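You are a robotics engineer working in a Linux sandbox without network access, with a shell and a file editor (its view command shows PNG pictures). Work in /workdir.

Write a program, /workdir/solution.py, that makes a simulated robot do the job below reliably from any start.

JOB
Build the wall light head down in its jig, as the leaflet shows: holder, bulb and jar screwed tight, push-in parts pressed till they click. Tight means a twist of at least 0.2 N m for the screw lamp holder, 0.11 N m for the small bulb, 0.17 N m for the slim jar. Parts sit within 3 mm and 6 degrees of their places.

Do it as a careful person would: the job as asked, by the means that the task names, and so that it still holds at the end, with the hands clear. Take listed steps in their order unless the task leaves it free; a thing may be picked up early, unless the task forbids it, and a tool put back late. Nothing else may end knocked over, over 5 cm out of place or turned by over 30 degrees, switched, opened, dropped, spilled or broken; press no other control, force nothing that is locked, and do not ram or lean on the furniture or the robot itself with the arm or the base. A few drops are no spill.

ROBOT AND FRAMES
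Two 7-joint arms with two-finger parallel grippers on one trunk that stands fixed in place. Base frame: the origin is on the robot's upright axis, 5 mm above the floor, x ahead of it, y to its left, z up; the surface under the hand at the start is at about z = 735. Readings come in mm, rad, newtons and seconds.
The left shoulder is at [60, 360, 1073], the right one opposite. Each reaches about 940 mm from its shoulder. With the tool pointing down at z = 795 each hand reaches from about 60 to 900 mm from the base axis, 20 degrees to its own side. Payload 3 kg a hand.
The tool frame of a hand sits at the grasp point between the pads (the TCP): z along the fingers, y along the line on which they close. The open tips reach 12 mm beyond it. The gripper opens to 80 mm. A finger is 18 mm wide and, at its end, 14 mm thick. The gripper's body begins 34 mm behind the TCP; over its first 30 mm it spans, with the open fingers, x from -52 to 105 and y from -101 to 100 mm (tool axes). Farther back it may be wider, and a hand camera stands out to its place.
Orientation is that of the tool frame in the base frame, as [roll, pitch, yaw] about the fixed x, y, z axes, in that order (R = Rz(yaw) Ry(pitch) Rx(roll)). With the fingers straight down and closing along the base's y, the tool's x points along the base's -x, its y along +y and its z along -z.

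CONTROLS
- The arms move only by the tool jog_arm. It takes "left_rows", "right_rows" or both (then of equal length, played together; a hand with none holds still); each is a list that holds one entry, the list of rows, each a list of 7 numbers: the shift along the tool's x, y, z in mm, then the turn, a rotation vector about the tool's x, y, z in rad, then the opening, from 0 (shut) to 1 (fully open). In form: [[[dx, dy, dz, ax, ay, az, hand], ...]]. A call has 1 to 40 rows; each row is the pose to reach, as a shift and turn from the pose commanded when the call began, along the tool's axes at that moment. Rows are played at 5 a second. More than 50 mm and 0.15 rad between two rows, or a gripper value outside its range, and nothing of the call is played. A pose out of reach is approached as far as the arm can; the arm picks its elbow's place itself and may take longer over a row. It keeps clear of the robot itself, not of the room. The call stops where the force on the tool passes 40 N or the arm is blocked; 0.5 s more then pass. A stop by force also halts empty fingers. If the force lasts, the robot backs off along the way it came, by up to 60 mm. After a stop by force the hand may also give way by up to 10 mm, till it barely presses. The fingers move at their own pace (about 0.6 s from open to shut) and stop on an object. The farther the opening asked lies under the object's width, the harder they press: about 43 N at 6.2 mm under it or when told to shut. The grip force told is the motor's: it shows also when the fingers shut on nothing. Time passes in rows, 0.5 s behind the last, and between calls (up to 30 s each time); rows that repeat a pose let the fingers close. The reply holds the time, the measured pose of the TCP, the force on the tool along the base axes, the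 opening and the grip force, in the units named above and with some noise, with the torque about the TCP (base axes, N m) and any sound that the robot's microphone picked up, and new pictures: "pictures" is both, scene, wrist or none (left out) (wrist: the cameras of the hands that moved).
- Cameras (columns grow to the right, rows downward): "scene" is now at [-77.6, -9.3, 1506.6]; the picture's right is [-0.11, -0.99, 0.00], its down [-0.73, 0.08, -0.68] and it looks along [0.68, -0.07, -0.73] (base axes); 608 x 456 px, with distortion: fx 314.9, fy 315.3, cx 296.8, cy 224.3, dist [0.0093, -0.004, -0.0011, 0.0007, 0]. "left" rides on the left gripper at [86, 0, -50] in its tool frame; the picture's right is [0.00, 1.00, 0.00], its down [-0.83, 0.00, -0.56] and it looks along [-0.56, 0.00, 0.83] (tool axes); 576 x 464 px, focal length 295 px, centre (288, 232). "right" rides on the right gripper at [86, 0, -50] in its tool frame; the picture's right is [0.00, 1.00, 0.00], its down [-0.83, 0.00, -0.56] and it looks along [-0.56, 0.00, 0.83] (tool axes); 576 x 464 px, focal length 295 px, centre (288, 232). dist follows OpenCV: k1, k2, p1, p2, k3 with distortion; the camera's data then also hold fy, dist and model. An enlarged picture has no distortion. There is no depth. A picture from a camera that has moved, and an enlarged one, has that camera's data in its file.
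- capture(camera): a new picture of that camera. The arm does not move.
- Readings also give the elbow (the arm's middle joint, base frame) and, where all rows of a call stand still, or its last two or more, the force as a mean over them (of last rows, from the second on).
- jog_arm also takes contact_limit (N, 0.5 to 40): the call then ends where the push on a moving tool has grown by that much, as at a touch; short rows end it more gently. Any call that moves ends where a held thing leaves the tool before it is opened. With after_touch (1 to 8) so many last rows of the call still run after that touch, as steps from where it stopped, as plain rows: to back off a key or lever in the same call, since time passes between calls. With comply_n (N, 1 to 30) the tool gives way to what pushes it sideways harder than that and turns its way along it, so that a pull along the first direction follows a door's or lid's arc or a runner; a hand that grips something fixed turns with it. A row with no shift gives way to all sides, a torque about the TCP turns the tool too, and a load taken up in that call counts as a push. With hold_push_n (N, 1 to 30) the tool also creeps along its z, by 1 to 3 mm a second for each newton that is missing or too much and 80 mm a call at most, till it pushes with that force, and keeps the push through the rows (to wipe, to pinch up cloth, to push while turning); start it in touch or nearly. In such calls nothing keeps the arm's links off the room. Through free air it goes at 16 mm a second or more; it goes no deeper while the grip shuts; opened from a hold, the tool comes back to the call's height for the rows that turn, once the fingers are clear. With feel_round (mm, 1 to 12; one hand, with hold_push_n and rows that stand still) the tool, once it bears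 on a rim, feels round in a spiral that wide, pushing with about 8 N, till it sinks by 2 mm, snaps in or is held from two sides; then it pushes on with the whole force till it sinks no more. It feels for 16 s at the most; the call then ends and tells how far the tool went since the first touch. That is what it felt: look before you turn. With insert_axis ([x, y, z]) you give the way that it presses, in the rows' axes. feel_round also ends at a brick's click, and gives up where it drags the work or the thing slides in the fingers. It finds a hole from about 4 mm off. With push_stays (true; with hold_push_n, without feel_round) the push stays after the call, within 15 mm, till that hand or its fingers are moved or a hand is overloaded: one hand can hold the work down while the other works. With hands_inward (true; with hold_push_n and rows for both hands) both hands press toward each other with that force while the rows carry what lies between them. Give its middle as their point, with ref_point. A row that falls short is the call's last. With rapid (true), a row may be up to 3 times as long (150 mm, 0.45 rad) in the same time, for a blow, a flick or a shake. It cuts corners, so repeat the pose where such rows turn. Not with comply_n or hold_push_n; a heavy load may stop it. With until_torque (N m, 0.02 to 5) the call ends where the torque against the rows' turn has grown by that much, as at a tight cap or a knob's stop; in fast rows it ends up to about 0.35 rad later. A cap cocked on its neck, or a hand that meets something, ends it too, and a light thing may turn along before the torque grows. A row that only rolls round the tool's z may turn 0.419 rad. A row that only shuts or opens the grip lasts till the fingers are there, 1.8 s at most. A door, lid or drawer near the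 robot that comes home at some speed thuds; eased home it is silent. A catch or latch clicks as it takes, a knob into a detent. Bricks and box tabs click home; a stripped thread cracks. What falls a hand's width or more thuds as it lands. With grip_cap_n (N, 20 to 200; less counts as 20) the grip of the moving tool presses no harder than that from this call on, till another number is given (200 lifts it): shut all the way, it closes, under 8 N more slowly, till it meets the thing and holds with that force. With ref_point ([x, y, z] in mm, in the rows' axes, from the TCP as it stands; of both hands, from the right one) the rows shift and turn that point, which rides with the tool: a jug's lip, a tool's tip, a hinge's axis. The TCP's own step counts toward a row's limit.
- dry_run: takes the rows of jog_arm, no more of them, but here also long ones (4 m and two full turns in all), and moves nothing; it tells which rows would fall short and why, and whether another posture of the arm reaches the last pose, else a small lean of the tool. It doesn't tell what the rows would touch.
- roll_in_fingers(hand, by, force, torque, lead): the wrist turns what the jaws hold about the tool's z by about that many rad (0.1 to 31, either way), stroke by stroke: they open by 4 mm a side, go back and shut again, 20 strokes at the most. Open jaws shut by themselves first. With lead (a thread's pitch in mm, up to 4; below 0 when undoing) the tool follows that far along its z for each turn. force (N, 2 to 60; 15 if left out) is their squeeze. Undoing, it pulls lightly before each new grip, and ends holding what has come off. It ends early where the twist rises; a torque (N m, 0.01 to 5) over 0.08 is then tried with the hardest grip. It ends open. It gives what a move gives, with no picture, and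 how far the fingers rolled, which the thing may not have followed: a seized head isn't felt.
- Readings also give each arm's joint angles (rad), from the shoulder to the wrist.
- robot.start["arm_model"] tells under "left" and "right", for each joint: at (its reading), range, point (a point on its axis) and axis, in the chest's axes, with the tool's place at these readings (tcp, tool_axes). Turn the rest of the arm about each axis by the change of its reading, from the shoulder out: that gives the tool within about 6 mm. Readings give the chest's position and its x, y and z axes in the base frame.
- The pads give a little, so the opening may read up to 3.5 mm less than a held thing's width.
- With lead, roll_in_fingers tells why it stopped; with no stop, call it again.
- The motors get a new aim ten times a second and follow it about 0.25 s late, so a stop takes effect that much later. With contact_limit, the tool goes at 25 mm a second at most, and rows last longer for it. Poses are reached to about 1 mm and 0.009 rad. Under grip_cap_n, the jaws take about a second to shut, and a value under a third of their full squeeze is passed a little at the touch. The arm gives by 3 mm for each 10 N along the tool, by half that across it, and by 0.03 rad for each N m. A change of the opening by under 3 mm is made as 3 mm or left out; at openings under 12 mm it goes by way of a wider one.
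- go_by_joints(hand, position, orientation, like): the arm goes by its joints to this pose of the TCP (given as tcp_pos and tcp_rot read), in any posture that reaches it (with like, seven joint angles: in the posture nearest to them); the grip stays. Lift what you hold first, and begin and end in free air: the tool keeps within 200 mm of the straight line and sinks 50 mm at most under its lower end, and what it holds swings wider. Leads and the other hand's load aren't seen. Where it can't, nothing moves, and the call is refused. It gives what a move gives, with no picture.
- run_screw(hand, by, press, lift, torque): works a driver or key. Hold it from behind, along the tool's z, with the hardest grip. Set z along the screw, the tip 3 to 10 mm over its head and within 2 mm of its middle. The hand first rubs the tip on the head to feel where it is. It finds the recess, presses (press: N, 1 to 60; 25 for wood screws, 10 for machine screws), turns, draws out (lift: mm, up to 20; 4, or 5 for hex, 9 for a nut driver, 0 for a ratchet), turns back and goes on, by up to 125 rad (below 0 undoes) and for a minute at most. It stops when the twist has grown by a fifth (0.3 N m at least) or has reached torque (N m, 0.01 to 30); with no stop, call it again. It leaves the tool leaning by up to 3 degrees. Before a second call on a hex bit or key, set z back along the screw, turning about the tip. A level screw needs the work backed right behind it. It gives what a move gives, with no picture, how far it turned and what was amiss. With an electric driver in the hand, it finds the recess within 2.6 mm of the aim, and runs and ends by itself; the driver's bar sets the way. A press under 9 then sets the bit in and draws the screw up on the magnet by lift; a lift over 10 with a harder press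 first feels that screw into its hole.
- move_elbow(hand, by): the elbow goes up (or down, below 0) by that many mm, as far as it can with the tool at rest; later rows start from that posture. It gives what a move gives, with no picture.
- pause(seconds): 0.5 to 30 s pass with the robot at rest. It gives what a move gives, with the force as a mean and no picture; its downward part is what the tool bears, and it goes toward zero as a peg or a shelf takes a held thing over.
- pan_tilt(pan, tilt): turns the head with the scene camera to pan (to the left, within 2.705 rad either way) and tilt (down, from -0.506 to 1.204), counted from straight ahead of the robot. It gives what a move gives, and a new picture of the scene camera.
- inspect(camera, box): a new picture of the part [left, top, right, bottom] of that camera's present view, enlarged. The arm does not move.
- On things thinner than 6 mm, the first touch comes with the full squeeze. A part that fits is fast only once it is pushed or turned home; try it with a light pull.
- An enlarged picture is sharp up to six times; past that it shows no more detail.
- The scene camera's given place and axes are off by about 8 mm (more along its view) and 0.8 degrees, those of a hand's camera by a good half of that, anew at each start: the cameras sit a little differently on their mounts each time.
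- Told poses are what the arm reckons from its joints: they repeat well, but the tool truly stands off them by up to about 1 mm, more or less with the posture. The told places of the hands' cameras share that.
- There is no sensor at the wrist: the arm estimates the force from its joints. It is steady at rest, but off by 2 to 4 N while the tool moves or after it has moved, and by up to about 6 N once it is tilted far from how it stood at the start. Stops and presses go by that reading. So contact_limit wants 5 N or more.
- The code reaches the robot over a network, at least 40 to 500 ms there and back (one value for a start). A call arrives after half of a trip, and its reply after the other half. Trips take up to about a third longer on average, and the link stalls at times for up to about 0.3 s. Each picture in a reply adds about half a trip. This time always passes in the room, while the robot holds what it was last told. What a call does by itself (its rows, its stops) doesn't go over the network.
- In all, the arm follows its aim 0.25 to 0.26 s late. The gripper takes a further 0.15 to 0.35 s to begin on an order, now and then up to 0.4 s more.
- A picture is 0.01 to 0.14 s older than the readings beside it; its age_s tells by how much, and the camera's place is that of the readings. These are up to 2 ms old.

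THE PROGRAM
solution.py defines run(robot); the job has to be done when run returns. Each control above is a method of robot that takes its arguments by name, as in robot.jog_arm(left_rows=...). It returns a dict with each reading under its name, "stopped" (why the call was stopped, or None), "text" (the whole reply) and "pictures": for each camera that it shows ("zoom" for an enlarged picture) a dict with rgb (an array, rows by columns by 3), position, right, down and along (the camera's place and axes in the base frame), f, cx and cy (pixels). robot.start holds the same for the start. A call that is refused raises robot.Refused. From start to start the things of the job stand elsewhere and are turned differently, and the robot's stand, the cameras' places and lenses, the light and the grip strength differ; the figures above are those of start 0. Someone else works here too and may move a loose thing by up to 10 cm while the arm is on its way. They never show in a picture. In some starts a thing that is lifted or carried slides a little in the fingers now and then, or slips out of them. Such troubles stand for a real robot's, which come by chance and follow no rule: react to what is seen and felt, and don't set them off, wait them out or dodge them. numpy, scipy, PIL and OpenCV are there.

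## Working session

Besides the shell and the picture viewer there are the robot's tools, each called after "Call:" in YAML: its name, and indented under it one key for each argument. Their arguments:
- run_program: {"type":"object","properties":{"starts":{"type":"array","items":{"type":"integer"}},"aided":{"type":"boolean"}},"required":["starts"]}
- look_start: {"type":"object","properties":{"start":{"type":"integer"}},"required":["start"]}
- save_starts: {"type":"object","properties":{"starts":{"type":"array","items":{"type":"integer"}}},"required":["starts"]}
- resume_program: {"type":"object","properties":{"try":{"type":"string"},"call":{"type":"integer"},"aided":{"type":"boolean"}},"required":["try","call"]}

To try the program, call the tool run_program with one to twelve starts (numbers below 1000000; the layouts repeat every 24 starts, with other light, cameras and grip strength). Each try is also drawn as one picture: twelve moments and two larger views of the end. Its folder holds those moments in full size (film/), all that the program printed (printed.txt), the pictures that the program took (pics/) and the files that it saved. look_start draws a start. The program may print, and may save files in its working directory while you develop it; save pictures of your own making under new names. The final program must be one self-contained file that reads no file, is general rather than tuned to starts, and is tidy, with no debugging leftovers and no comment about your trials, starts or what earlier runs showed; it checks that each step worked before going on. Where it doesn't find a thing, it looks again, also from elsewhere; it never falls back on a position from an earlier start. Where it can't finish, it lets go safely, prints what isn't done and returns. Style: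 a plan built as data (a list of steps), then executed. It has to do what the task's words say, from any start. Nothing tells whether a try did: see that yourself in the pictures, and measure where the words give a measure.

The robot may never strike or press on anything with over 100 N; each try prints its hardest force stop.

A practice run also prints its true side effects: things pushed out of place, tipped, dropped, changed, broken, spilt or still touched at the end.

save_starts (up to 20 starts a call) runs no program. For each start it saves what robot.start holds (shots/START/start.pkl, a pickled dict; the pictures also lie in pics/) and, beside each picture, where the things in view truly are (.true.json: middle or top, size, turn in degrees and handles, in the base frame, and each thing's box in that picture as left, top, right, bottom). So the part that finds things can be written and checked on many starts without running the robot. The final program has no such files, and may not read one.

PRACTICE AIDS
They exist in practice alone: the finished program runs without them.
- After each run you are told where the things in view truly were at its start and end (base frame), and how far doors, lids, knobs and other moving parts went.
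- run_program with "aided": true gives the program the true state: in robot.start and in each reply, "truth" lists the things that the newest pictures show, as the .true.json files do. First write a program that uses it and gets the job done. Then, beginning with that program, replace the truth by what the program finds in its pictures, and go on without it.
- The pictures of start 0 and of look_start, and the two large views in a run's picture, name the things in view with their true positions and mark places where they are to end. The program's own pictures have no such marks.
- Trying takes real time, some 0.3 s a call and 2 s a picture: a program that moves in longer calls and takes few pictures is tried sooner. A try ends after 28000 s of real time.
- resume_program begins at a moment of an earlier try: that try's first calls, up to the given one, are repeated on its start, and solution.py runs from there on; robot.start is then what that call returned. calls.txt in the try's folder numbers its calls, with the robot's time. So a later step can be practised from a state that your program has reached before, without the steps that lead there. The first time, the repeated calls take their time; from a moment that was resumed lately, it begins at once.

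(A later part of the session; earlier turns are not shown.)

```bash
cd /workdir && ./lg 030_start115 6 | cut -c1-150 | awk '/===== step 7/{exit} {print}' | head -60;  ./lg 030_start102 13 | cut -c1-150 | awk '/===== step 14/{exit} {print}' | head -60
```

```text
443 ===== step 6 sleeve t=697 cpu=220
455 m062 sleeve 3 share 0.90 moved [ 0.1 -0.1 0.6] 0.6deg
455 pick -> (7.73 left <382.2 359.6 772.6|-5.7 14.5 -157.8> (G(w7 t16 z26) 16.00 <0.0 0.0 0.0|0.0 0.0 0.0>))
458 m063 sleeve 1 share 0.89 moved [-0.2 -0.1 -0.3] 1.2deg
461 grip left 0 -> 6.30 26.80
462 insert (5.82 left <485.0 70.2 919.9|14.5 6.2 113.8> 26.09) sleeve
471 m064 sleeve 4 share 0.91 moved [-0.3 -0.1 0.4] 2.1deg
471 m065 sleeve 4 share 0.90 moved [-0.3 -0.1 0.3] 2.1deg
471 m066 sleeve 4 share 0.88 moved [-0.4 -0.2 0.6] 2.1deg
476 m067 sleeve 4 share 0.89 moved [ 0. 0.3 -0.2] 0.3deg
476 m068 sleeve 4 share 0.89 moved [ 0. 0.3 -0.2] 0.2deg
476 m069 sleeve 4 share 0.88 moved [-0.2 0.3 0.2] 0.3deg
476 lower sleeve left 26.09
481 # jog_arm left {'contact_limit': 7} touch F [-1.1 -0.3 0.8] w 6.30
481 probed <0.3 -0.9 36.3|0.2 0.0 -0.0>
482 # jog_arm left {'contact_limit': 9} touch F [-0.5 0.3 0.3] w 6.30
482 probed <0.1 -0.1 35.5|-0.4 0.1 0.0>
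483 # jog_arm left {'contact_limit': 9} touch F [-0.2 0.6 -0.3] w 6.30
483 probed <0.2 -0.1 35.5|-0.1 0.2 0.0>
486 # jog_arm left {'contact_limit': 7} touch F [-1.2 -0.5 0.2] w 5.90
486 probed <1.5 -0.1 37.1|0.2 0.0 -0.0>
487 # jog_arm left {'contact_limit': 9} touch F [-0.8 0.1 1.2] w 5.90
487 probed <1.1 -0.1 36.7|-0.2 -0.2 -0.0>
489 # jog_arm left {'contact_limit': 7} touch F [0.1 1. 0.3] w 5.90
489 probed <0.9 0.8 36.6|0.2 0.1 0.0>
490 # jog_arm left {'contact_limit': 9} touch F [-0.5 0.2 0.4] w 5.90
490 probed <1.0 0.7 36.5|0.2 0.1 0.0>
495 # jog_arm left {'contact_limit': 7} touch F [-0.8 -0.5 -1. ] w 5.90
495 probed <0.2 0.7 36.0|-0.3 -0.0 -0.0>
496 # jog_arm left {'contact_limit': 9} touch F [-1. 0.7 0. ] w 5.90
496 probed <0.1 0.7 35.8|0.3 -0.1 -0.0>
501 probed <-1.0 -0.3 25.6|-0.3 -0.0 0.0>
502 grip left 11 -> 10.80 0.40
511 m070 sleeve 4 share 0.86 moved [ 1.2 -1.7 26.5] 6.9deg
511 verify 0.00 <-0.6 0.2 27.3|2.6 6.4 -0.0>
511 finishing -> (2.57 left <500.4 74.4 954.6|5.6 3.7 129.1> G(w30 t-0 z34))
511 press_home (2.57 left <500.4 74.4 954.6|5.6 3.7 129.1> G(w30 t-0 z34)) sleeve
512 grip left 30 -> 29.40 0.20
515 # jog_arm left {'contact_limit': 7} touch F [-0.5 0.4 1.5] w 29.40
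515 press sleeve left
516 # jog_arm left {'contact_limit': 15} touch F [-0.3 -0.7 0.6] w 29.40
518 # jog_arm left {'contact_limit': 33} touch F [1. 0.5 1.2] w 29.40
527 m071 sleeve 4 share 0.73 moved [0. 0. 0.7] 0.3deg
527 verify 0.00 <-0.2 0.3 0.4|0.1 -0.1 0.0>
965 ===== step 13 pin t=1628 cpu=335
976 m160 pin 3 share 0.86 moved [ 0. 0.3 -0.1] 0.2deg
976 pick -> (4.95 right <571.8 -332.4 770.2|-0.0 -0.0 -46.8> (G(w6 t-90 z3) 20.00 <0.0 0.0 0.0|0.0 0.0 0.0>))
979 m161 pin 1 share 0.74 moved [-0.1 0.4 0.1] 0.2deg
983 grip right 0 -> 4.80 39.80
984 hand_over -> (2.04 right <495.1 240.0 854.6|46.2 22.4 -115.5> G(w14 t-0 z32))
984 pass_on (2.04 right <495.1 240.0 854.6|46.2 22.4 -115.5> G(w14 t-0 z32))
994 m162 pin 2 share 0.83 moved [ 0.7 -0.6 -0.6] 2.0deg
994 m163 pin 2 share 0.85 moved [ 0.7 -0.6 -0.6] 1.9deg
994 m164 pin 2 share 0.85 moved [ 0.7 -0.6 -0.6] 1.9deg
998 m165 pin 3 share 0.90 moved [-1.1 0.1 0.7] 0.3deg
1002 grip left 0 -> 12.90 40.00
1003 grip right 14 -> 14.60 0.10
1004 insert (0.82 left <532.4 -95.0 899.7|0.1 -0.3 -143.0> 0.50) pin
1016 m166 pin 4 share 0.80 moved [ 0.1 0.8 -0.6] 0.2deg
1016 m167 pin 4 share 0.79 moved [ 0. 0.8 -0.5] 0.2deg
1016 m168 pin 4 share 0.76 moved [-0.4 0.3 0.1] 0.2deg
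1021 m169 pin 4 share 0.74 moved [ 0.7 -0.7 -0.4] 6.5deg
1021 m170 pin 4 share 0.70 moved [ 0.3 -0.1 -0.4] 0.3deg
1021 m171 pin 4 share 0.68 moved [ 0.3 -0.5 0.2] 7.8deg
1026 m172 pin 4 share 0.51 moved [ 0.3 0.3 -0.1] 9.8deg
1026 m173 pin 4 share 0.65 moved [ 0.9 0.4 -0.6] 0.1deg
1026 m174 pin 4 share 0.58 moved [ 0.7 0.3 -0.5] 0.1deg
1026 lower pin left 0.50
1029 # jog_arm left {'contact_limit': 7} touch F [0.5 0.8 1. ] w 12.90
1029 probed <-0.3 -0.7 14.7|0.1 0.1 -0.0>
1030 # jog_arm left {'contact_limit': 9} touch F [0.9 0.4 0.7] w 12.90
1030 probed <-0.5 -0.3 14.7|0.1 0.1 -0.0>
1032 # jog_arm left {'contact_limit': 7} touch F [-0.7 -0.4 -2.2] w 12.90
1032 probed <1.8 -0.7 13.8|-0.1 -0.1 -0.0>
1033 # jog_arm left {'contact_limit': 9} touch F [-0.7 1.4 0.7] w 12.90
1033 probed <1.0 -0.2 8.7|-0.1 -0.1 -0.0>
1034 # jog_arm left {'contact_limit': 9} touch F [ 0.1 -0.2 1. ] w 12.90
1034 probed <0.9 0.1 8.6|-0.1 -0.1 -0.0>
1039 # jog_arm left {'contact_limit': 7} touch F [-0.8 -0.4 -0.3] w 12.90
1039 probed <0.4 0.9 8.7|-0.1 -0.1 0.0>
1040 # jog_arm left {'contact_limit': 9} touch F [ 0.1 -1.7 1.6] w 12.90
1040 probed <0.3 1.1 8.8|-0.1 -0.1 0.0>
1045 # jog_arm left {'contact_limit': 7} touch F [ 0.6 -0.1 0.2] w 12.90
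1045 probed <-1.2 0.8 8.5|-0.1 -0.1 0.0>
1046 # jog_arm left {'contact_limit': 9} touch F [ 0.5 -2. 1.3] w 12.90
1046 probed <-0.3 -0.3 5.4|-0.7 0.1 -0.0>
1047 grip left 18 -> 17.70 0.00
1057 m175 pin 4 share 0.73 moved [0.3 0.1 6.5] 2.5deg
1057 verify 0.00 <0.5 0.8 6.4|2.7 -0.3 -0.0>
1057 finishing -> (1.26 right <533.4 -95.4 915.0|-2.3 7.2 -142.7> G(w0 t8 z41))
1057 press_home (1.26 right <533.4 -95.4 915.0|-2.3 7.2 -142.7> G(w0 t8 z41)) pin
1058 grip right 0 -> 0.00 30.40
1064 # jog_arm right {'contact_limit': 7} touch F [-0.5 -0.5 1.6] w 0.00
1064 press pin right
1065 # jog_arm right {'contact_limit': 15} touch F [-0.7 -0.8 2.2] w 0.00
1066 # jog_arm right {'contact_limit': 24} touch {'heard': 'snap'} F [-0.8 -0.7 4.9] w 0.00
1076 m176 pin 4 share 0.79 moved [-0. 1.4 0.5] 1.8deg
1076 verify 0.00 <0.1 -0.1 0.6|-0.9 1.5 0.0>
```

```bash
cd /workdir && cat src/10_shape.py src/20_parts.py
```

```text
# ---------------------------------------------------------------- solid models

WOOD, WHITE, GREY, BLACK, RED, BRASS, ORANGE, STEEL, GLASS = range(9)

Block = namedtuple("Block", "colour x y z")
Lathe = namedtuple("Lathe", "colour profile at", defaults=[(0, 0)])
Mark = namedtuple("Mark", "r z facing at", defaults=[(0, 1), (0, 0)])  # facing is the normal: outward and upward


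def tube(colour, inner, outer, low, high, at=(0, 0)):
    return Lathe(colour, [(inner, low), (outer, low), (outer, high), (inner, high)], at)


def fence(colour, x, y, z, wall):
    """Four walls round the opening x by y."""
    wide = (x[0] - wall, x[1] + wall)
    return [Block(colour, wide, (y[0] - wall, y[0]), z), Block(colour, wide, (y[1], y[1] + wall), z),
            Block(colour, (wide[0], x[0]), y, z), Block(colour, (x[1], wide[1]), y, z)]


def both_sides(colour, x, y, z):
    return [Block(colour, x, y, z), Block(colour, x, (-y[1], -y[0]), z)]


def bounds(solid):
    if isinstance(solid, Block):
        return np.array(solid[1:], float)
    r, z = np.transpose(solid.profile)
    return np.vstack([np.add.outer(solid.at, (-r.max(), r.max())), (z.min(), z.max())])


def spread(low, high, step, least=1):
    count = max(least, int(round(abs(high - low) / step)))
    return low + (high - low) * (np.arange(count) + 0.5) / count


def sample(count, most):
    """Up to most indices, scattered evenly over count."""
    return np.arange(count) if count <= most else (np.arange(most) * 0.618034 % 1 * count).astype(int)


def columns(*parts):
    count = max(len(np.atleast_2d(part)) for part in parts)
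    return np.hstack([np.broadcast_to(part, (count, np.shape(part)[-1])) for part in parts])


class Shape:
    """A union of blocks and of solids of revolution (profiles of (r, z), counter-clockwise).

    marks are circles that show on the surface: seams, and the mouths of holes. middle is that of the shape's bounds,
    centre that of its surface, and core that of its largest solid.
    """

    def __init__(self, *solids, marks=(), step=2.0):
        self.step = step
        blocks = [solid for solid in solids if isinstance(solid, Block)]
        self.lathes = [solid for solid in solids if isinstance(solid, Lathe)]
        self.boxes = np.reshape([bounds(block) for block in blocks], (-1, 3, 2))
        self.cones = np.array([(*lathe.at, *a, *b, lathe.colour) for lathe in self.lathes
                               for a, b in zip(lathe.profile, np.roll(lathe.profile, -1, axis=0))
                               if a[0] + b[0] > 0], float).reshape(-1, 7)
        self.colours = np.array([block.colour for block in blocks] + list(self.cones[:, 6]), int)
        edges = np.vstack([edge for box in self.boxes for edge in self.box_edges(box)]
                          + [edge for lathe in self.lathes for edge in self.rims(lathe)])
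        first, second, both = (self.distance(edges[:, :3] + a * edges[:, 6:9] + b * edges[:, 9:]) > 0
                               for a, b in ((0.05, -0.04), (-0.04, 0.05), (0.05, 0.05)))
        free = np.where(both, first & second, first | second)
        self.edges = np.vstack([edges[free]] + [self.circle(at, r, z, facing, np.negative(facing))
                                                for r, z, facing, at in marks])
        self.low, self.high = edges[:, :3].min(axis=0), edges[:, :3].max(axis=0)
        self.middle = (self.low + self.high) / 2
        self.radius = np.linalg.norm(edges[:, :3] - self.middle, axis=1).max()
        skin = np.vstack(list(self.faces(1.6 * step)))
        self.skin = skin[self.distance(skin[:, :3] + 0.1 * skin[:, 3:6]) > 0]
        self.points = np.vstack([self.skin[:, :3], self.edges[::2, :3]])
        self.centre = self.skin[:, :3].mean(axis=0)
        self.core = max(map(bounds, solids), key=lambda box: np.ptp(box, axis=1).prod()).mean(axis=1)
        self.colour = np.bincount(self.skin[:, 6].astype(int)).argmax()
        self.round, self.known_looks = not blocks, {}

    def box_edges(self, box):
        for k, i, j in itertools.product(range(3), (0, 1), (0, 1)):
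            along, first, second = np.roll(np.eye(3), -k, axis=0)
            corner = first * box[(k + 1) % 3, i] + second * box[(k + 2) % 3, j]
            points = corner + np.outer(spread(*box[k], self.step), along)
            yield columns(points, along, first * (2 * i - 1), second * (2 * j - 1))

    def circle(self, at, r, z, first, second, step=None):
        angles = spread(0, 2 * PI, (step or self.step) / r, 8)
        out = np.outer(np.cos(angles), X) + np.outer(np.sin(angles), Y)
        return columns(r * out + (*at, z), np.cross(Z, out),
                       first[0] * out + first[1] * Z, second[0] * out + second[1] * Z)

    def rims(self, lathe):
        profile = np.array(lathe.profile, float)
        normals = unit(np.roll(profile, -1, axis=0) - profile)[:, ::-1] * (1, -1)
        for (r, z), before, after in zip(profile, np.roll(normals, 1, axis=0), normals):
            if r > 0 and before[0] * after[1] > before[1] * after[0]:
                yield self.circle(lathe.at, r, z, before, after)

    def faces(self, step):
        """Points of the surface, with normal and colour."""
        for (box, colour), k, i in itertools.product(zip(self.boxes, self.colours), range(3), (0, 1)):
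            ticks = [[box[k, i]] if n == k else spread(*box[n], step) for n in range(3)]
            yield columns(list(itertools.product(*ticks)), np.eye(3)[k] * (2 * i - 1), [colour])
        for x, y, r0, z0, r1, z1, colour in self.cones:
            normal = unit((z1 - z0, r0 - r1))
            for share in spread(0, 1, step / np.hypot(r1 - r0, z1 - z0)):
                ring = self.circle((x, y), r0 + share * (r1 - r0), z0 + share * (z1 - z0), normal, normal, step)
                yield columns(ring[:, :3], ring[:, 6:9], [colour])

    def outline(self, eye):
        """Points where the surface turns away from the eye, with tangent and outward direction."""
        sight = eye - self.edges[:, :3]
        edges = self.edges[(sight * self.edges[:, 6:9]).sum(axis=1) * (sight * self.edges[:, 9:]).sum(axis=1) < 0]
        found = [np.hstack([edges[:, :6], edges[:, 6:9] + 0.99 * edges[:, 9:]])]
        for x, y, r0, z0, r1, z1, _ in self.cones[self.cones[:, 5] > self.cones[:, 3] + 1.2]:
            cos = (r0 + (eye[2] - z0) * (r1 - r0) / (z1 - z0)) / max(np.hypot(eye[0] - x, eye[1] - y), 1e-6)
            if abs(cos) < 1:
                shares = spread(0, 1, self.step / np.hypot(r1 - r0, z1 - z0))
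                for angle in np.arctan2(eye[1] - y, eye[0] - x) + np.arccos(cos) * np.array([1, -1]):
                    out = np.array([np.cos(angle), np.sin(angle), 0])
                    run = (r1 - r0) * out + (z1 - z0) * Z
                    side = np.empty((len(shares), 9))
                    side[:, :3] = r0 * out + (x, y, z0) + np.outer(shares, run)
                    side[:, 3:6], side[:, 6:] = run / norm(run), out
                    found.append(side)
        found = np.vstack(found)
        return found[:, :3], found[:, 3:6], unit(found[:, 6:])

    def showing(self, eye, points, outward):
        """Which outline points the shape itself does not hide, and which have one colour on both sides."""
        depth, colour = self.hit(eye, np.vstack([points + 0.15 * outward, points - 0.3 * outward]) - eye)
        beside, (behind, own) = depth[:len(points)], colour.reshape(2, -1)
        return beside > 0.997, np.isfinite(beside) & (behind == own)

    def looks(self, eye):
        """A sample of what shows from about that side: outline points, their tangents, skin points, their colours."""
        key = tuple(np.round(6 * unit(eye - self.middle)))
        if key not in self.known_looks:
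            eye = self.middle + 400 * unit(np.add(key, 0.01))
            points, tangents, outward = self.outline(eye)
            skin = self.skin[(unit(eye - self.skin[:, :3]) * self.skin[:, 3:6]).sum(axis=1) > 0.3]
            rim, face = sample(len(points), 200), sample(len(skin), 100)
            shown, faint = self.showing(eye, points[rim], outward[rim])
            rim = rim[shown & ~faint]
            face = face[self.hit(eye, skin[face, :3] - eye)[0] > 0.998]
            rim, face = rim[sample(len(rim), 56)], face[sample(len(face), 32)]
            self.known_looks[key] = points[rim], tangents[rim], skin[face, :3], skin[face, 6].astype(int)
        return self.known_looks[key]

    def hit(self, eye, rays):
        """Where each ray first meets the shape, in lengths of the ray, and the colour there."""
        depths = []
        with np.errstate(divide="ignore", invalid="ignore"):
            if len(self.boxes):
                near, far = -np.inf, np.inf
                for k in range(3):
                    a, b = (np.outer(1 / rays[:, k], self.boxes[:, k, i] - eye[k]) for i in (0, 1))
                    near, far = np.maximum(near, np.minimum(a, b)), np.minimum(far, np.maximum(a, b))
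                depths.append(np.where((near < far) & (near > 0), near, np.inf))
            if len(self.cones):
                x, y, r0, z0, r1, z1, _ = self.cones.T
                rise = np.where(z1 == z0, 0.01, z1 - z0)
                slope = (r1 - r0) / rise
                ox, oy, r = eye[0] - x, eye[1] - y, r0 + slope * (eye[2] - z0)
                dx, dy, dz = rays.T[:, :, None]
                a = dx * dx + dy * dy - (slope * dz) ** 2
                b = ox * dx + oy * dy - r * slope * dz
                root = np.sqrt(b * b - a * (ox * ox + oy * oy - r * r))
                both = np.stack([-b - root, root - b]) / a
                share = (eye[2] - z0 + both * dz) / rise
                depths.append(np.where((share >= 0) & (share <= 1) & (both > 0), both, np.inf).min(axis=0))
        depths = np.hstack(depths)
        return depths.min(axis=1), self.colours[depths.argmin(axis=1)]

    def distance(self, points):
        """Distance of points from the surface, negative inside."""
        least = np.full(len(points), np.inf)
        for box in self.boxes:
            over = np.maximum(box[:, 0] - points, points - box[:, 1])
            outside = np.maximum(over, 0)
            least = np.minimum(least, np.sqrt(np.einsum("ij,ij->i", outside, outside))
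                               + np.minimum(over.max(axis=1), 0))
        for lathe in self.lathes:
            start = np.array(lathe.profile, float)
            dr, dz = (np.roll(start, -1, axis=0) - start).T
            r = np.hypot(points[:, 0] - lathe.at[0], points[:, 1] - lathe.at[1])[:, None] - start[:, 0]
            z = points[:, 2:] - start[:, 1]
            share = np.clip((r * dr + z * dz) / (dr * dr + dz * dz), 0, 1)
            away = np.hypot(r - share * dr, z - share * dz)[:, 2 * start[:, 0] + dr > 0].min(axis=1)
            crossings = ((z >= 0) != np.roll(z >= 0, -1, axis=1)) & ((z * dr - r * dz) * dz > 0)
            least = np.minimum(least, np.where(crossings.sum(axis=1) % 2, -away, away))
        return least


class Thing:
    """A shape with a place."""

    def __init__(self, name, shape, place):
        self.name, self.shape, self.place = name, shape, place

    @property
    def middle(self):
        return apply(self.place, self.shape.middle)

    def at(self, place):
        return Thing(self.name, self.shape, place)

    def distance(self, points, far):
        """The least distance of points from the thing, or far if it is more than that."""
        points = apply(inv(self.place), points)
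        near = ((points > self.shape.low - far) & (points < self.shape.high + far)).all(axis=1)
        return min(far, self.shape.distance(points[near]).min()) if near.any() else far


def room_between(things, others, far):
    """The least distance between two sets of things, or far if it is more than that."""
    balls = [np.reshape([(*thing.middle, thing.shape.radius) for thing in each], (-1, 4)) for each in (things, others)]
    apart = np.linalg.norm(balls[0][:, None, :3] - balls[1][:, :3], axis=2) - balls[0][:, 3:] - balls[1][:, 3]
    for i, j in np.argwhere(apart < far):
        for a, b in ((things[i], others[j]), (others[j], things[i])) if far > -3 else ():
            far = min(far, a.distance(apply(b.place, b.shape.points), max(far, 0)))
    return far


def in_sight(eye, points, things):
    """Which points no thing hides from the eye."""
    rays = points - eye
    length = np.linalg.norm(rays, axis=1)
    free = np.ones(len(points), bool)
    for thing in things:
        middle = thing.middle - eye
        along = np.clip(rays @ middle / length, 0, length)
        near = free & (middle @ middle - 2 * along * (rays @ middle) / length + along ** 2 < thing.shape.radius ** 2)
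        if near.any() and thing.shape.colour != GLASS:
            depth = thing.shape.hit(apply(inv(thing.place), eye), rays[near] @ thing.place[:3, :3])[0]
            free[near] = (1 - depth) * length[near] < 1.2
    return free


# ---------------------------------------------------------------- the kit, each part as it stands in the jig

POST = [(0, 18), (4, 18), (4, 96), (2, 98), (0, 98)]
BOARD = 9.0
PLATFORMS = {"jig": 18.0, "left board": BOARD, "right board": BOARD}
SHAPES = {
    "jig": Shape(Block(STEEL, (-80, 100), (-70, 70), (2.3, 10)), Block(WOOD, (-78, 98), (-68, 68), (10, 18)),
                 tube(WHITE, 42.3, 44.4, 18, 58), *fence(WOOD, (-7.4, 7.4), (-7.4, 7.4), (18, 36), 8.8),
                 Lathe(WOOD, POST, (66.8, 39.8)), Lathe(WOOD, POST, (66.8, -39.8)), step=4),
    "leaflet": Shape(Block(WHITE, (0, 3), (-210, 210), (0, 297)), step=12),
    "left board": Shape(Block(WOOD, (-75, 195), (-237, 73), (-BOARD, 0)), tube(WHITE, 42.3, 44.4, 0, 40),
                        tube(WOOD, 7.5, 15, 0, 16, (140, -195)), step=4),
    "right board": Shape(Block(WOOD, (-234, 36), (-135, 175), (-BOARD, 0)),
                         *fence(WOOD, (0, 12.7), (-51, 51), (0, 20), 8),
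                         *fence(WOOD, (-206.6, -191.4), (-112.4, -91.2), (0, 10), 8),
                         *fence(WOOD, (-151.6, -136.4), (-112.4, -91.2), (0, 10), 8),
                         tube(WOOD, 6.1, 13, 0, 11.3, (-84, -100)), tube(WOOD, 3.5, 11, 0, 16, (-24, -100)), step=4),
    "hood": Shape(Lathe(BLACK, [(0, 24), (8, 24), (62, 50), (62, 52), (0, 52)]),
                  Lathe(STEEL, [(0, 52), (4.9, 52), (4.9, 148.5), (3.7, 150), (0, 150)]),
                  Block(BLACK, (-7, 7), (-7, 7), (1.6, 27)), Block(BLACK, (-5.5, 5.5), (-5.5, 5.5), (0, 1.6)),
                  step=2.5),
    "disc": Shape(Lathe(WHITE, [(5.6, 0), (40.5, 0), (41.9, 1.5), (41.9, 4.6), (40.5, 6), (13, 6), (13, 20),
                                (6.8, 20), (5.6, 19)]), marks=[Mark(5.6, 19)]),
    "spacer": Shape(Lathe(GREY, [(6.8, 0), (9.95, 0), (9.95, 44), (6.8, 44), (5.6, 43), (5.6, 1)]),
                    marks=[Mark(5.6, 43)], step=1.5),
    "lid": Shape(Lathe(BRASS, [(6.2, 0.2), (25.9, 0.2), (25.9, 15), (24, 15), (23, 14), (23, 3), (6.2, 3)]),
                 marks=[Mark(23, 14), Mark(22.9, 3.6), Mark(6.2, 3), Mark(6.2, 0.2, (0, -1)), Mark(25.9, 3, (1, 0))]),
    "holder": Shape(Lathe(WHITE, [(6.7, 0.1), (13.5, 0.1), (13.5, 36.9), (8.8, 36.9), (7.3, 35.5), (7.3, 18),
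                                  (5.3, 18), (5.3, 1.5)]), step=1.5,
                    marks=[Mark(7.3, 35.5), Mark(8.8, 36.9), Mark(5.3, 1.5, (0, -1)), Mark(13.5, 13.85, (1, 0))]),
    "sleeve": Shape(Lathe(RED, [(15.3, 0.1), (18, 0.1), (18, 21.9), (15.3, 21.9), (14.2, 21), (14.2, 1)])),
    "pipe": Shape(tube(BLACK, 42.9, 44.9, 0, 110), *fence(BLACK, (49.4, 89.3), (-32.3, 32.3), (0, 40), 2.7),
                  Block(BLACK, (43, 47), (-35, 35), (0, 40)), Block(BLACK, (49.4, 89.3), (-32.3, 32.3), (0, 22)),
                  *both_sides(BLACK, (89, 92), (35, 41), (0, 37)), *both_sides(BLACK, (28, 43), (32, 35), (0, 40)),
                  *both_sides(BLACK, (37, 43), (22, 32), (0, 40)),
                  Block(WHITE, (49.4, 61.2), (-32.3, 32.3), (22, 32)),
                  Block(WHITE, (75.8, 89.3), (-32.3, 32.3), (22, 32)),
                  Block(WHITE, (61.2, 75.8), (-4.7, 4.7), (22, 32)),
                  *both_sides(WHITE, (61.2, 75.8), (25.3, 32.3), (22, 32)), step=3),
    "connector": Shape(Block(WHITE, (-7, 7), (-10, 10), (2, 31)), Block(WHITE, (-5.6, 5.6), (-8.6, 8.6), (0, 2)),
                       *both_sides(ORANGE, (-5.6, 5.6), (1.3, 8.2), (31, 33.8)), step=1.2),
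    "cover": Shape(Block(BLACK, (-22, 22), (-35, 35), (6, 28.1)), *both_sides(BLACK, (-18, 18), (29, 31), (0, 6)),
                   Lathe(BLACK, [(6.1, 28.1), (9.4, 28.1), (9.4, 40), (7.1, 40), (6.1, 39.2)], (0, -14)),
                   marks=[Mark(3.4, 28.1, at=(11, 19))]),
    "grommet": Shape(Lathe(GREY, [(0, 0), (4.4, 0), (5.5, 0.9), (5.5, 10), (9, 10), (9, 20), (5, 26), (0, 26)]),
                     marks=[Mark(2.8, 26)], step=1),
    "plate": Shape(Block(BLACK, (9, 12), (-50, 50), (0, 100)), Block(BLACK, (-12, 9), (9, 29), (63, 68)),
                   *both_sides(BLACK, (1.4, 9), (42, 46), (0, 40)), *both_sides(BLACK, (1.4, 4.9), (36.5, 42), (0, 40)),
                   marks=[Mark(3.8, 68, at=(-3, 19))], step=3),
    "pin": Shape(Lathe(WHITE, [(0, 0), (1.8, 0), (3, 1.2), (3, 15), (7, 15), (7, 27), (6, 28), (0, 28)]), step=1),
    "bulb": Shape(Lathe(STEEL, [(0, 0), (3, 0), (6.7, 5), (6.7, 20), (0, 20)]),
                  Lathe(WHITE, [(0, 20), (8.3, 20), (15.6, 36), (15.6, 48), (14.8, 52.5), (11.5, 57.5), (6.2, 61),
                                (0, 62)]), step=1.5),
    "jar": Shape(Lathe(GLASS, [(0, 0), (22, 0), (22, 16), (26, 22), (26, 92), (23.3, 94.5), (0, 94.5)])),
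    "collar": Shape(Lathe(BLACK, [(39, 0), (41, 0), (42.4, 2), (42.4, 7), (47, 7), (47, 10.3), (30, 10.3), (30, 24.6),
                                  (27.2, 24.6), (27.2, 7.5), (39, 7.5)])),
}
LEAFLET_STAND = Shape(Block(WHITE, (-8, 150), (-220, 220), (-12, 302)), step=12)

# How things may lie about, in the order in which they are looked for.
UPRIGHT, FLAT, UPSIDE_DOWN = pose(), turn(PI / 2 * X), turn(PI * X)
ATTITUDES = {
    "jig": [UPRIGHT], "leaflet": [turn(0.51 * Y)], "hood": [UPRIGHT], "pipe": [UPRIGHT], "left board": [UPRIGHT],
    "right board": [UPRIGHT], "plate": [UPRIGHT], "disc": [UPRIGHT], "collar": [UPRIGHT], "cover": [UPRIGHT],
    "lid": [UPRIGHT], "sleeve": [UPRIGHT, FLAT], "bulb": [UPRIGHT, turn(78 * DEG * X)], "holder": [UPRIGHT, FLAT],
    "spacer": [UPRIGHT, FLAT], "connector": [UPRIGHT, FLAT, turn(PI / 2 * Y)],
    "grommet": [UPRIGHT, FLAT], "pin": [UPRIGHT, FLAT, UPSIDE_DOWN], "jar": [UPRIGHT, FLAT],
}
TWO_ENDED = ("spacer", "sleeve")
# The least turn about its axis after which a part is the same, and the least after which it looks much the same.
SYMMETRY = {"hood": PI / 2, "connector": PI}
LIKENESS = {"pipe": 8 * DEG, "connector": PI / 4, "cover": PI / 2, "plate": PI}


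def twins(thing, upturned=True):
    """The poses in which a thing looks much as it does in its present one."""
    whole = SYMMETRY.get(thing.name, 2 * PI)
    least = LIKENESS.get(thing.name, whole)
    turns = [spin * Z for spin in np.arange(least, whole - 0.01, least)]
    if upturned and thing.name not in (*TWO_ENDED, "hood"):
        turns += [PI * X, PI * Y] if thing.name in ("cover", "plate") else [PI * X]
    return [thing.place @ turn_about(thing.shape.core, vector) for vector in turns]
```

```bash
cd /workdir && cat src/30_fit.py src/35_search.py src/40_kin.py
```

```text
# ---------------------------------------------------------------- fitting models to pictures

PALENESS = np.array([-0.72, 0, 1])  # of red, green and blue; nil for wood, in light and in shade


class Offset:
    """A small correction of a camera's pose."""

    def __init__(self):
        self.place = np.eye(4)


class View:
    """One picture, with the camera's pose and the hands where they stood when it was taken."""

    def __init__(self, picture, mount, slack, hands):
        self.rgb = np.ascontiguousarray(picture["rgb"], dtype=np.uint8)
        axes = np.array([picture["right"], picture["down"], picture["along"]]).T
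        self.told = pose(picture["position"], Rotation.from_matrix(axes).as_matrix())
        self.f, self.centre = picture["f"], np.array([picture["cx"], picture["cy"]]) - 0.5
        self.size = np.array(self.rgb.shape[1::-1])
        self.mount, self.slack, self.hands = mount, slack, hands

    @property
    def camera(self):
        return self.told @ self.mount.place @ self.slack.place

    def pixels(self, local):
        return self.f * local[..., :2] / np.maximum(local[..., 2:], 1) + self.centre

    def project(self, points):
        return self.pixels(apply(inv(self.camera), points))

    def inside(self, pixels, margin=3):
        return ((pixels > margin) & (pixels < self.size - 1 - margin)).all(axis=-1)

    def remoteness(self, point):
        """The distance of a point from the camera, and more if it is hidden or not well in the picture."""
        aside = np.abs(2 * self.project(point) / self.size - 1).max()
        return norm(point - self.camera[:3, 3]) + 200 * min(aside, 2) ** 8 + 300 * (not self.sees(point[None], [])[0])

    def on_level(self, pixels, height):
        """Where the rays through pixels meet a level plane."""
        flat = (np.asarray(pixels, float) - self.centre) / self.f
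        camera = self.camera
        rays = flat @ camera[:3, :2].T + camera[:3, 2]
        return camera[:3, 3] + rays * (height - camera[2, 3]) / np.minimum(rays[..., 2:], -0.05)

    def sees(self, points, things):
        """Which points no thing and no hand hides."""
        return in_sight(self.camera[:3, 3], points, [*things, *self.hands])

    def contour(self, thing, others, most):
        """Visible outline points of a thing in its own frame, their normals in the picture, and which are faint."""
        local = inv(self.camera) @ thing.place
        points, tangents, outward = thing.shape.outline(inv(local)[:3, 3])
        pixels = self.pixels(apply(local, points))
        run = self.pixels(apply(local, points + tangents)) - pixels
        long = np.linalg.norm(run, axis=1) * apply(local, points)[:, 2] / self.f > 0.25
        keep = np.flatnonzero(self.inside(pixels) & long)
        keep = keep[sample(len(keep), 2 * most)]
        shown, faint = thing.shape.showing(inv(local)[:3, 3], points[keep], outward[keep])
        shown[shown] = self.sees(apply(thing.place, points + 0.15 * outward)[keep[shown]], others)
        return points[keep[shown]], unit(run[keep[shown], ::-1] * (1, -1)), faint[shown]

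    def edges(self, pixels, normals, reach, glass):
        """For each outline pixel, how far along its normal the picture's edge lies, and how clear it is."""
        scale = 4 if reach >= 20 else 2 if reach >= 9 or glass else 1
        channels = np.column_stack([np.eye(3), PALENESS * (4 if glass else 1.5)]).astype(np.float32)
        steps = np.arange(-int(reach / scale) - 4, int(reach / scale) + 5) * scale
        line = pixels[:, None] + steps[:, None] * normals[:, None]
        aside = 2 * scale * (normals[:, ::-1] * (1, -1))[:, None]
        low, high = np.maximum([line.min(axis=(0, 1)) - 5 * scale, line.max(axis=(0, 1)) + 6 * scale], 0).astype(int)
        patch = cv2.GaussianBlur(self.rgb[low[1]:high[1], low[0]:high[0]], (0, 0), 0.7 * scale)
        left, middle, right = (cv2.remap(patch, (line + k * aside - low).astype(np.float32), None,
                                         cv2.INTER_LINEAR, borderMode=cv2.BORDER_REPLICATE) @ channels
                               for k in (-1, 0, 1))
        profile = (left + middle + right) / 3
        slope = np.linalg.norm(profile[:, 2:] - profile[:, :-2], axis=2)
        askew = np.linalg.norm(right - left, axis=2)[:, 2:-2] / 2
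        before, here, after = slope[:, :-2], slope[:, 1:-1], slope[:, 2:]
        contrast = np.maximum(here - askew - np.percentile(slope, 20, axis=1, keepdims=True), 0)
        contrast /= 40 + profile[:, 2:-2, :3].mean(axis=2)
        clear = contrast ** 2 / (contrast ** 2 + 0.05 ** 2) * (here >= before) * (here > after)
        merit = clear * contrast ** 0.3 * np.exp(-(steps[2:-2] / reach) ** 2)
        best = np.arange(len(pixels)), merit.argmax(axis=1)
        bend = np.minimum(before[best] + after[best] - 2 * here[best], -1e-3)
        return steps[2:-2][best[1]] + scale * np.clip((before[best] - after[best]) / (2 * bend), -1, 1), clear[best]


Match = namedtuple("Match", "view thing points normals faint found clear grain")


def match(view, thing, others, reach, most=120):
    """Pairs the outline of a thing with the edges of a picture up to reach mm away."""
    points, normals, faint = view.contour(thing, [other for other in others if other is not thing], most)
    if len(points) < 6:
        return None
    local = apply(inv(view.camera) @ thing.place, points)
    grain = np.median(local[:, 2]) / view.f
    pixels = view.pixels(local)
    offsets, clear = view.edges(pixels, normals, float(np.clip(reach / grain, 2.5, 60)), thing.shape.colour == GLASS)
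    return Match(view, thing, points, normals, faint, (pixels * normals).sum(axis=1) + offsets, clear, grain)


def misses(pair):
    local = apply(inv(pair.view.camera) @ pair.thing.place, pair.points)
    return (pair.view.pixels(local) * pair.normals).sum(axis=1) - pair.found, local


def share_found(pairs):
    hits, lacks = 0.0, 8.0
    for pair in pairs:
        found = pair.clear / (1 + (misses(pair)[0] / max(1.0, 0.3 / pair.grain)) ** 4)
        hits, lacks = hits + found.sum(), lacks + (1 - found) @ np.where(pair.faint, 0.3, 1)
    return hits / (hits + lacks)


def orange_found(views, thing):
    """How red the pictures are where a thing is orange, which tells its two ends apart."""
    points = apply(thing.place, thing.shape.skin[thing.shape.skin[:, 6] == ORANGE, :3])
    if not views or not len(points):
        return 0.0
    shown = [cv2.remap(view.rgb, np.float32([view.project(points)]), None, cv2.INTER_LINEAR)[0] for view in views]
    red, _, blue = np.vstack(shown).T + 10.0
    return np.mean((red - blue) / (red + blue))


def leeway(place, angle, height=None, lean=None):
    """How far a pose may be off: along x and y, about z, along z, and about x and y."""
    height, lean = place if height is None else height, angle if lean is None else lean
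    return np.array([place, place, height, lean, lean, angle], float)


SLACK = leeway(0.25, 0.0008)


def members(item):
    return item if isinstance(item, tuple) else (item,)


def sensitivities(pair, local, items):
    """How the misses of a match change with a shift and a turn of each item."""
    push = np.column_stack([pair.normals, -(pair.normals * local[:, :2]).sum(axis=1) / local[:, 2]])
    push *= pair.view.f / local[:, 2:]
    jacobian = np.zeros((len(push), len(items), 6))
    for k, item in enumerate(items):
        if item in (pair.view.mount, pair.view.slack):
            jacobian[:, k] = -np.hstack([push, np.cross(local, push)])
        elif pair.thing in members(item):
            way = push @ pair.view.camera[:3, :3].T
            lever = apply(pair.thing.place, pair.points) - members(item)[0].middle
            jacobian[:, k] = np.hstack([way, np.cross(lever, way)])
    return jacobian.reshape(len(push), -1)


def fit(views, things, free, others=(), reaches=(4, 2, 1, 0.5), most=120):
    """Moves things and cameras till the outlines lie on the pictures' edges.

    free maps each camera offset, thing, or tuple of things that move as one, to its leeway.
    Returns the share of each thing's outline that was found.
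    """
    stiff = np.concatenate([np.zeros(0), *free.values()]) ** -2.0
    moved = np.zeros(len(stiff))
    others = list(dict.fromkeys([*things, *others]))
    for reach in reaches:
        pairs = [match(view, thing, others, reach, most) for view in views for thing in things]
        pairs = [pair for pair in pairs if pair]
        for width in (0.6, 0.35, 0.2) if free else ():
            normal, pull = np.diag(stiff), stiff * moved
            for pair in pairs:
                miss, local = misses(pair)
                jacobian = sensitivities(pair, local, free)
                sigma = max(0.6, width * reach / pair.grain)
                weight = pair.clear / (1 + (miss / sigma) ** 2 / 2) ** 2 / (1.5 + 0.5 * sigma) ** 2
                normal += jacobian.T @ (jacobian * weight[:, None])
                pull += jacobian.T @ (weight * miss)
            steps = -np.linalg.solve(normal, pull)
            moved += steps
            for item, step in zip(free, steps.reshape(-1, 6)):
                if isinstance(item, Offset):
                    item.place = item.place @ pose(step[:3], turn(step[3:]))
                    continue
                change = pose(step[:3]) @ turn_about(members(item)[0].middle, step[3:])
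                for thing in members(item):
                    thing.place = change @ thing.place
    return [share_found([pair for pair in pairs if pair.thing is thing]) for thing in things]


# ---------------------------------------------------------------- searching pictures for a shape

BEARINGS = 8
LARGE = 230.0  # a thing of this radius shows only in part in each overview


def ramp(value, zero, one):
    return np.clip((value - zero) / (one - zero), 0, 1)


def square(size):
    return np.ones((int(size) | 1,) * 2, np.uint8)


def widened(edges, size):
    """The strongest edge round each spot, in a picture shrunk by size."""
    return cv2.blur(cv2.dilate(cv2.blur(edges, (3, 3)), square(1.5 * size)), (size + 1, size + 1))[::size, ::size]


class Clues:
    """How well each spot of an overview suits each colour and each direction of edge."""

    def __init__(self, view):
        self.view = view
        red, green, blue = cv2.split(np.log(cv2.GaussianBlur(view.rgb.astype(np.float32), (0, 0), 1.3) + 8))
        tones = cv2.merge([green, red - green, green - blue])[::2, ::2]
        warm = tones[(tones[..., 1] > 0.04) & (tones[..., 2] > 0.08)]
        light, redness, yellowness = cv2.split(tones - np.median(warm[::7] if len(warm) else tones[0], axis=0))
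        self.warmth = redness + yellowness
        plain = ramp(self.warmth, -0.09, -0.19)
        colours = {WHITE: ramp(self.warmth, -0.05, -0.15) * ramp(light, -0.7, -0.2), STEEL: plain,
                   GREY: plain * ramp(light, 0.55, 0.3),
                   BLACK: np.maximum(plain * ramp(light, 0.25, 0), ramp(light, -1, -1.4)),
                   RED: ramp(redness - yellowness, 0.25, 0.45), BRASS: ramp(yellowness - redness, 0.14, 0.24),
                   ORANGE: ramp(np.minimum(redness, yellowness), 0.08, 0.2)}
        colours[WOOD] = colours[GLASS] = 1 - np.max(list(colours.values()), axis=0)
        self.colours = np.array([255 * colours[key] for key in sorted(colours)], np.uint8)
        slopes = [cv2.Sobel(tone, -1, 1, 0) + 1j * cv2.Sobel(tone, -1, 0, 1)
                  for tone in (1.6 * green, 5 * cv2.GaussianBlur(red - blue, (0, 0), 1.5))]
        squared = sum(slope ** 2 for slope in slopes)
        power = np.abs(squared) + 1e-9
        strength = power ** 2 / (power ** 2 + max(14 * np.median(power[::4, ::4]), 0.02) ** 2)
        edges = [np.uint8(255 * strength * ramp(np.real(squared * np.exp(-2j * PI * k / BEARINGS)) / power, 0.65, 0.88))
                 for k in range(BEARINGS)]
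        self.edges = {level: np.array([widened(layer, 2 ** level) for layer in edges]) for level in range(1, 6)}
        self.table = self.free = self.table_top()

    def table_top(self):
        """The hull of the large patches of wood."""
        wood = cv2.erode(np.uint8(self.colours[WOOD, ::4, ::4] > 200), square(3))
        patches = cv2.findContours(wood, cv2.RETR_EXTERNAL, cv2.CHAIN_APPROX_SIMPLE)[0]
        large = [patch for patch in patches if cv2.contourArea(patch) > 0.02 * wood.size]
        top = np.zeros_like(wood)
        if large:
            cv2.fillConvexPoly(top, cv2.convexHull(np.vstack(large)), 1)
        return cv2.dilate(top, square(3))[None]

    def uncovered(self, things, height):
        """Where a level plane shows between the things and the hands, in a picture shrunk by 8."""
        grid = np.stack(np.meshgrid(*(np.arange(0, side, 8) for side in self.view.size)), axis=-1)
        return np.uint8(self.view.sees(self.view.on_level(grid.reshape(-1, 2), height), things)).reshape(grid.shape[:2])

    def leave_out(self, things, height):
        """Keeps the search off known things, but not off the platforms, on which parts may lie."""
        shown = (self.uncovered([thing for thing in things if thing.name not in PLATFORMS], height)
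                 & self.uncovered([thing for thing in things if thing.name == "jig"], height + PLATFORMS["jig"] + 1))
        self.free = cv2.erode(shown, square(3), borderValue=0) & self.table

    def mark_glass(self, boards, height):
        """Glass shows as a patch less warm than the table or the board behind it."""
        bare = self.uncovered(boards, height)
        shown = self.free[0] > 0
        board, table = (np.median([0, *self.warmth[::4, ::4][shown & (bare == kind)]]) for kind in (0, 1))
        usual = cv2.resize(np.where(bare, table, board), self.warmth.shape[::-1])
        self.colours[GLASS] = 255 * ramp(cv2.blur(self.warmth, (3, 3)) - usual, -0.015, -0.05)

    def read(self, maps, layers, pixels):
        scale = round(self.view.size[0] / maps.shape[2])
        column = np.clip((pixels[..., 0] / scale + 0.5).astype(int), 0, maps.shape[2] - 1)
        row = np.clip((pixels[..., 1] / scale + 0.5).astype(int), 0, maps.shape[1] - 1)
        return maps[layers, row, column]

    def loose(self, colour, pixels):
        """How far pixels on the table show a colour that no known thing accounts for."""
        return self.read(self.colours, colour, pixels) / 255 * self.read(self.free, 0, pixels)

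    def tally(self, shape, place, shifts, tolerance):
        """For each shift of a shape: outline found, outline in sight, colour found, colour in sight."""
        view = self.view
        local = inv(view.camera) @ place
        outline, tangents, skin, colours = shape.looks(inv(local)[:3, 3])
        shifts = (shifts @ view.camera[:3, :3]).astype(np.float32)[:, None]
        run = view.pixels(apply(local, outline + tangents)) - view.pixels(apply(local, outline))
        bearings = np.round(np.arctan2(run[:, 0], -run[:, 1]) / PI * BEARINGS).astype(int) % BEARINGS
        level = int(np.clip(np.round(np.log2(1.3 * tolerance * view.f / max(local[2, 3], 50))), 1, 5))
        sums = []
        for points, maps, layers in ((outline, self.edges[level], bearings), (skin, self.colours, colours)):
            pixels = view.pixels(apply(local, points).astype(np.float32) + shifts)
            free = self.read(self.free, 0, pixels)
            sums += [(self.read(maps, layers, pixels) * free).mean(axis=1) / 255, free.mean(axis=1)]
        return np.array(sums)

    def overlap(self, thing, others):
        """The area where a thing's colours show within its silhouette, and that of both taken together."""
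        view, shape = self.view, thing.shape
        local = inv(view.camera) @ thing.place
        grain = max(apply(local, shape.middle)[2], 50) / view.f
        corners = view.pixels(apply(local, shape.points[::5]))
        low, high = np.clip([corners.min(axis=0) - 10 / grain, corners.max(axis=0) + 10 / grain], 0, view.size)
        step = max(2, shape.radius / grain / 30)
        grid = np.stack(np.meshgrid(*(np.arange(a, b + 1, step) for a, b in zip(low, high))), axis=-1)
        eye, rays = inv(local)[:3, 3], columns((grid.reshape(-1, 2) - view.centre) / view.f, [1]) @ local[:3, :3]
        depth, colour = shape.hit(eye, rays)
        inside = np.isfinite(depth)
        halo = cv2.dilate(np.uint8(inside).reshape(grid.shape[:2]), square(20 / grain / step)).ravel() > inside
        inside &= self.read(self.table, 0, grid).ravel() > 0
        inside[inside] = view.sees(apply(thing.place, eye + rays[inside] * depth[inside, None]), others)
        within, around = grid.reshape(-1, 2)[inside], grid.reshape(-1, 2)[halo & (shape.colour != WOOD)]
        shown = self.read(self.colours, colour[inside], within) / 255
        areas = np.array([shown.sum(), len(shown) + 0.5 * self.loose(shape.colour, around).sum()])
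        return areas * (step * grain) ** 2 + (0, 0.08 * shape.radius ** 2)


def resting(shape, attitude):
    """The pose of a shape that lies on the origin in the given attitude."""
    middle = apply(attitude, shape.middle)
    return pose((-middle[0], -middle[1], -apply(attitude, shape.points)[:, 2].min()), attitude)


def tumbled(shape):
    """All the attitudes in which a shape may come to rest after a fall."""
    planes, centre = ConvexHull(shape.edges[:, :3]).equations, shape.centre
    heights = -planes @ [*centre, 1]
    downs = []
    for k in heights.argsort():
        normal = planes[k, :3]
        down = np.array([0, -norm(normal[:2]), normal[2]]) if shape.round else normal
        if ((planes @ [*centre + heights[k] * normal, 1]).max() < 0.02 * shape.radius
                and all(down @ other < 0.96 for other in downs)):
            downs.append(down)
    return [turn(swing(down - 1e-6 * Y, -Z)) for down in downs]


def nearest(clues, point, count):
    return sorted(clues, key=lambda clue: clue.view.remoteness(point))[:count]


def sunk(thing, others):
    """How deep a thing would reach into the others."""
    points = apply(thing.place, thing.shape.points[sample(len(thing.shape.points), 400)])
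    return -min([other.distance(points, 0) for other in others], default=0)


def stride(shape):
    return max(3.0, shape.radius / 11)


def candidates(clues, shape, attitudes, grounds, cell, others):
    """The poses in which a shape suits the pictures best, on square cells of ground; no two are alike."""
    step = stride(shape)
    ticks = spread(-cell / 2, cell / 2, step)
    shifts = np.array(list(itertools.product(ticks, ticks, [0])))
    around = grounds[:, None, :3, 3] + shifts * (1 + shape.radius / cell) + min(shape.high - shape.low) / 2 * Z
    shown = sum(clue.loose(shape.colour, clue.view.project(around)) for clue in clues)
    seen = sum(clue.read(clue.free, 0, clue.view.project(around)) for clue in clues)
    places = []
    for attitude in attitudes:
        yaws = [0] if shape.round and abs(attitude[2, 2]) > 0.99 else spread(0, 2 * PI, 1.6 * step / shape.radius)
        places += [turn(yaw * Z) @ resting(shape, attitude) for yaw in yaws]
    found = []
    for ground in grounds[(shown > 0.5 * seen + 0.2).sum(axis=1) > 2]:
        near = nearest(clues, ground[:3, 3], 3 if shape.radius < LARGE else 9)
        for place in ground @ np.array(places):
            outline, outline_seen, colour, colour_seen = sum(clue.tally(shape, place, shifts, 0.7 * step)
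                                                             for clue in near)
            merit = outline / (outline_seen + 0.3) * (0.3 + colour / (colour_seen + 0.3))
            found.append((merit.max(), pose(shifts[merit.argmax()]) @ place))
    best, middle = [], pose(shape.middle)
    for _, place in sorted(found, key=lambda entry: -entry[0])[:400]:
        if (len(best) < 10
                and all(np.greater(gap(place @ middle, other @ middle), (3 * step, 0.5)).any() for other in best)
                and (shape.colour != GLASS or sunk(Thing("guess", shape, shift(z=3) @ place), others) < 2.5)):
            best.append(place)
    return best


def likeliest(clues, name, guesses, others, play):
    """The merit, from 0 to 1, and the pose of the best of the guesses once they are fitted; play is their leeway."""

    def judged(place, reach):
        thing = Thing(name, shape, place)
        near = nearest(clues, thing.middle, 5 if shape.radius < LARGE else 12)
        share, = fit([clue.view for clue in near], [thing], {thing: play}, others, np.geomspace(reach, 1.3, 5), most=70)
        common, whole = sum(clue.overlap(thing, others) for clue in near)
        return share ** 0.6 * (common / whole) ** 1.5 * ramp(sunk(thing, others), 7, 2.5), thing.place

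    def best():
        return max(tried, key=lambda entry: entry[0])

    shape = SHAPES[name]
    tried = [judged(place, 1.3 * stride(shape)) for place in guesses]
    if not tried:
        return 0.0, None
    if name == "leaflet":  # the lines between its pictures look like its edges
        tried += [judged(best()[1] @ shift(y=y), 9) for y in spread(-135, 135, 13)]
    chance, centre, reach = np.random.default_rng(0), shape.centre, 3 + 0.4 * stride(shape)
    tried += [judged(place, reach) for place in twins(Thing(name, shape, best()[1]), upturned=False)]
    for pivot in (None, None, None, centre, shape.middle, None, None, None):
        place = best()[1]
        nudge = chance.normal(size=6) * np.minimum(play, leeway(1.5, 2.5 / shape.radius))
        point, vector = (centre, nudge[3:]) if pivot is None else (pivot, PI * Z)
        tried.append(judged(pose(nudge[:3]) @ turn_about(apply(place, point), vector) @ place, reach))
    return best()


# ---------------------------------------------------------------- the arm's joints

class Chain:
    """Forward and inverse kinematics of one arm, for many postures at once."""

    def __init__(self, model, chest):
        self.home = np.array(model["at"])
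        self.low, self.high = np.array(model["range"]).T
        self.points = apply(chest, model["point"])
        self.axes = unit(model["axis"]) @ chest[:3, :3].T
        tool_axes = Rotation.from_matrix(np.array(model["tool_axes"]).T).as_matrix()
        self.tool = chest @ pose(model["tcp"], tool_axes)
        self.skew = np.array([np.cross(np.eye(3), axis) for axis in self.axes])
        self.easy = (self.low + self.high) / 2
        self.easy[[1, 3, 5]] = 0.2, 1.9, 1.1

    def forward(self, joints):
        """Tool poses, joint points and joint axes for rows of joint angles."""
        change = np.atleast_2d(joints) - self.home
        count = len(change)
        sin, cos = np.sin(change)[..., None, None], np.cos(change)[..., None, None]
        turns = np.eye(3) + sin * self.skew + (1 - cos) * (self.skew @ self.skew)
        links = np.diff(np.vstack([self.points, self.tool[:3, 3]]), axis=0)
        frame, place = np.eye(3)[None], np.tile(self.points[0], (count, 1))
        points, axes = np.empty((2, count, 7, 3))
        for k in range(7):
            points[:, k], axes[:, k] = place, frame @ self.axes[k]
            frame = frame @ turns[:, k]
            place = place + frame @ links[k]
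        tools = np.tile(np.eye(4), (count, 1, 1))
        tools[:, :3, :3], tools[:, :3, 3] = frame @ self.tool[:3, :3], place
        return tools, points, axes

    def track(self, goals, joints, rounds=24):
        """Joint angles that reach the goals from the given ones, and what each posture costs."""
        goals = np.asarray(goals).reshape(-1, 4, 4)
        joints = np.array(np.broadcast_to(joints, (len(goals), 7)))
        for k in range(rounds + 1):
            tools, points, axes = self.forward(joints)
            miss = np.hstack([(goals[:, :3, 3] - tools[:, :3, 3]) / 400,
                              rotvec(goals[:, :3, :3] @ tools[:, :3, :3].swapaxes(1, 2))])
            if k == rounds:
                break
            lever = np.cross(axes, tools[:, None, :3, 3] - points) / 400
            jacobian = np.concatenate([lever, axes], axis=2).swapaxes(1, 2)
            wish = np.maximum(self.low + 0.45 - joints, 0) - np.maximum(joints - self.high + 0.45, 0)
            wish[:, 2] -= 0.25 * joints[:, 2]
            wish *= 0.8 * (k < rounds - 3)
            rest = miss[..., None] - jacobian @ wish[..., None]
            gram = jacobian @ jacobian.swapaxes(1, 2) + 0.002 * np.eye(6)
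            step = wish + (jacobian.swapaxes(1, 2) @ np.linalg.solve(gram, rest))[..., 0]
            step /= np.maximum(np.abs(step).max(axis=1, keepdims=True) / 0.5, 1)
            joints = np.clip(joints + step, self.low, self.high)
        room = np.minimum(joints - self.low, self.high - joints)
        cost = (12 * (np.maximum(0.45 - room, 0) ** 2).sum(axis=1)
                + (joints - self.easy) ** 2 @ [0.03, 0.05, 0.5, 0.05, 0.08, 0.05, 0.02]
                + 8 * np.maximum(0.85 - joints[:, 3], 0) ** 2
                + 8 * np.maximum(0.35 - joints[:, 5], 0) ** 2)
        return joints, np.where(np.linalg.norm(miss, axis=1) < 0.003, cost, np.inf)

    def solve(self, goals):
        """The easiest elbow-up posture for each goal, and its cost (infinite if out of reach)."""
        goals = np.asarray(goals).reshape(-1, 4, 4)
        reach = goals[:, :3, 3] - 200 * goals[:, :3, 2] - self.points[0]
        seeds = np.tile(self.easy, (2, len(goals), 1))
        seeds[..., 0] = np.arctan2(reach[:, 1], reach[:, 0]) * np.sign(self.axes[0, 2])
        seeds[..., 6] += [[-1.4], [1.4]]
        joints, cost = self.track(np.concatenate([goals, goals]), seeds.reshape(-1, 7))
        best = cost.reshape(2, -1).argmin(axis=0) * len(goals) + np.arange(len(goals))
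        return joints[best], cost[best]
```

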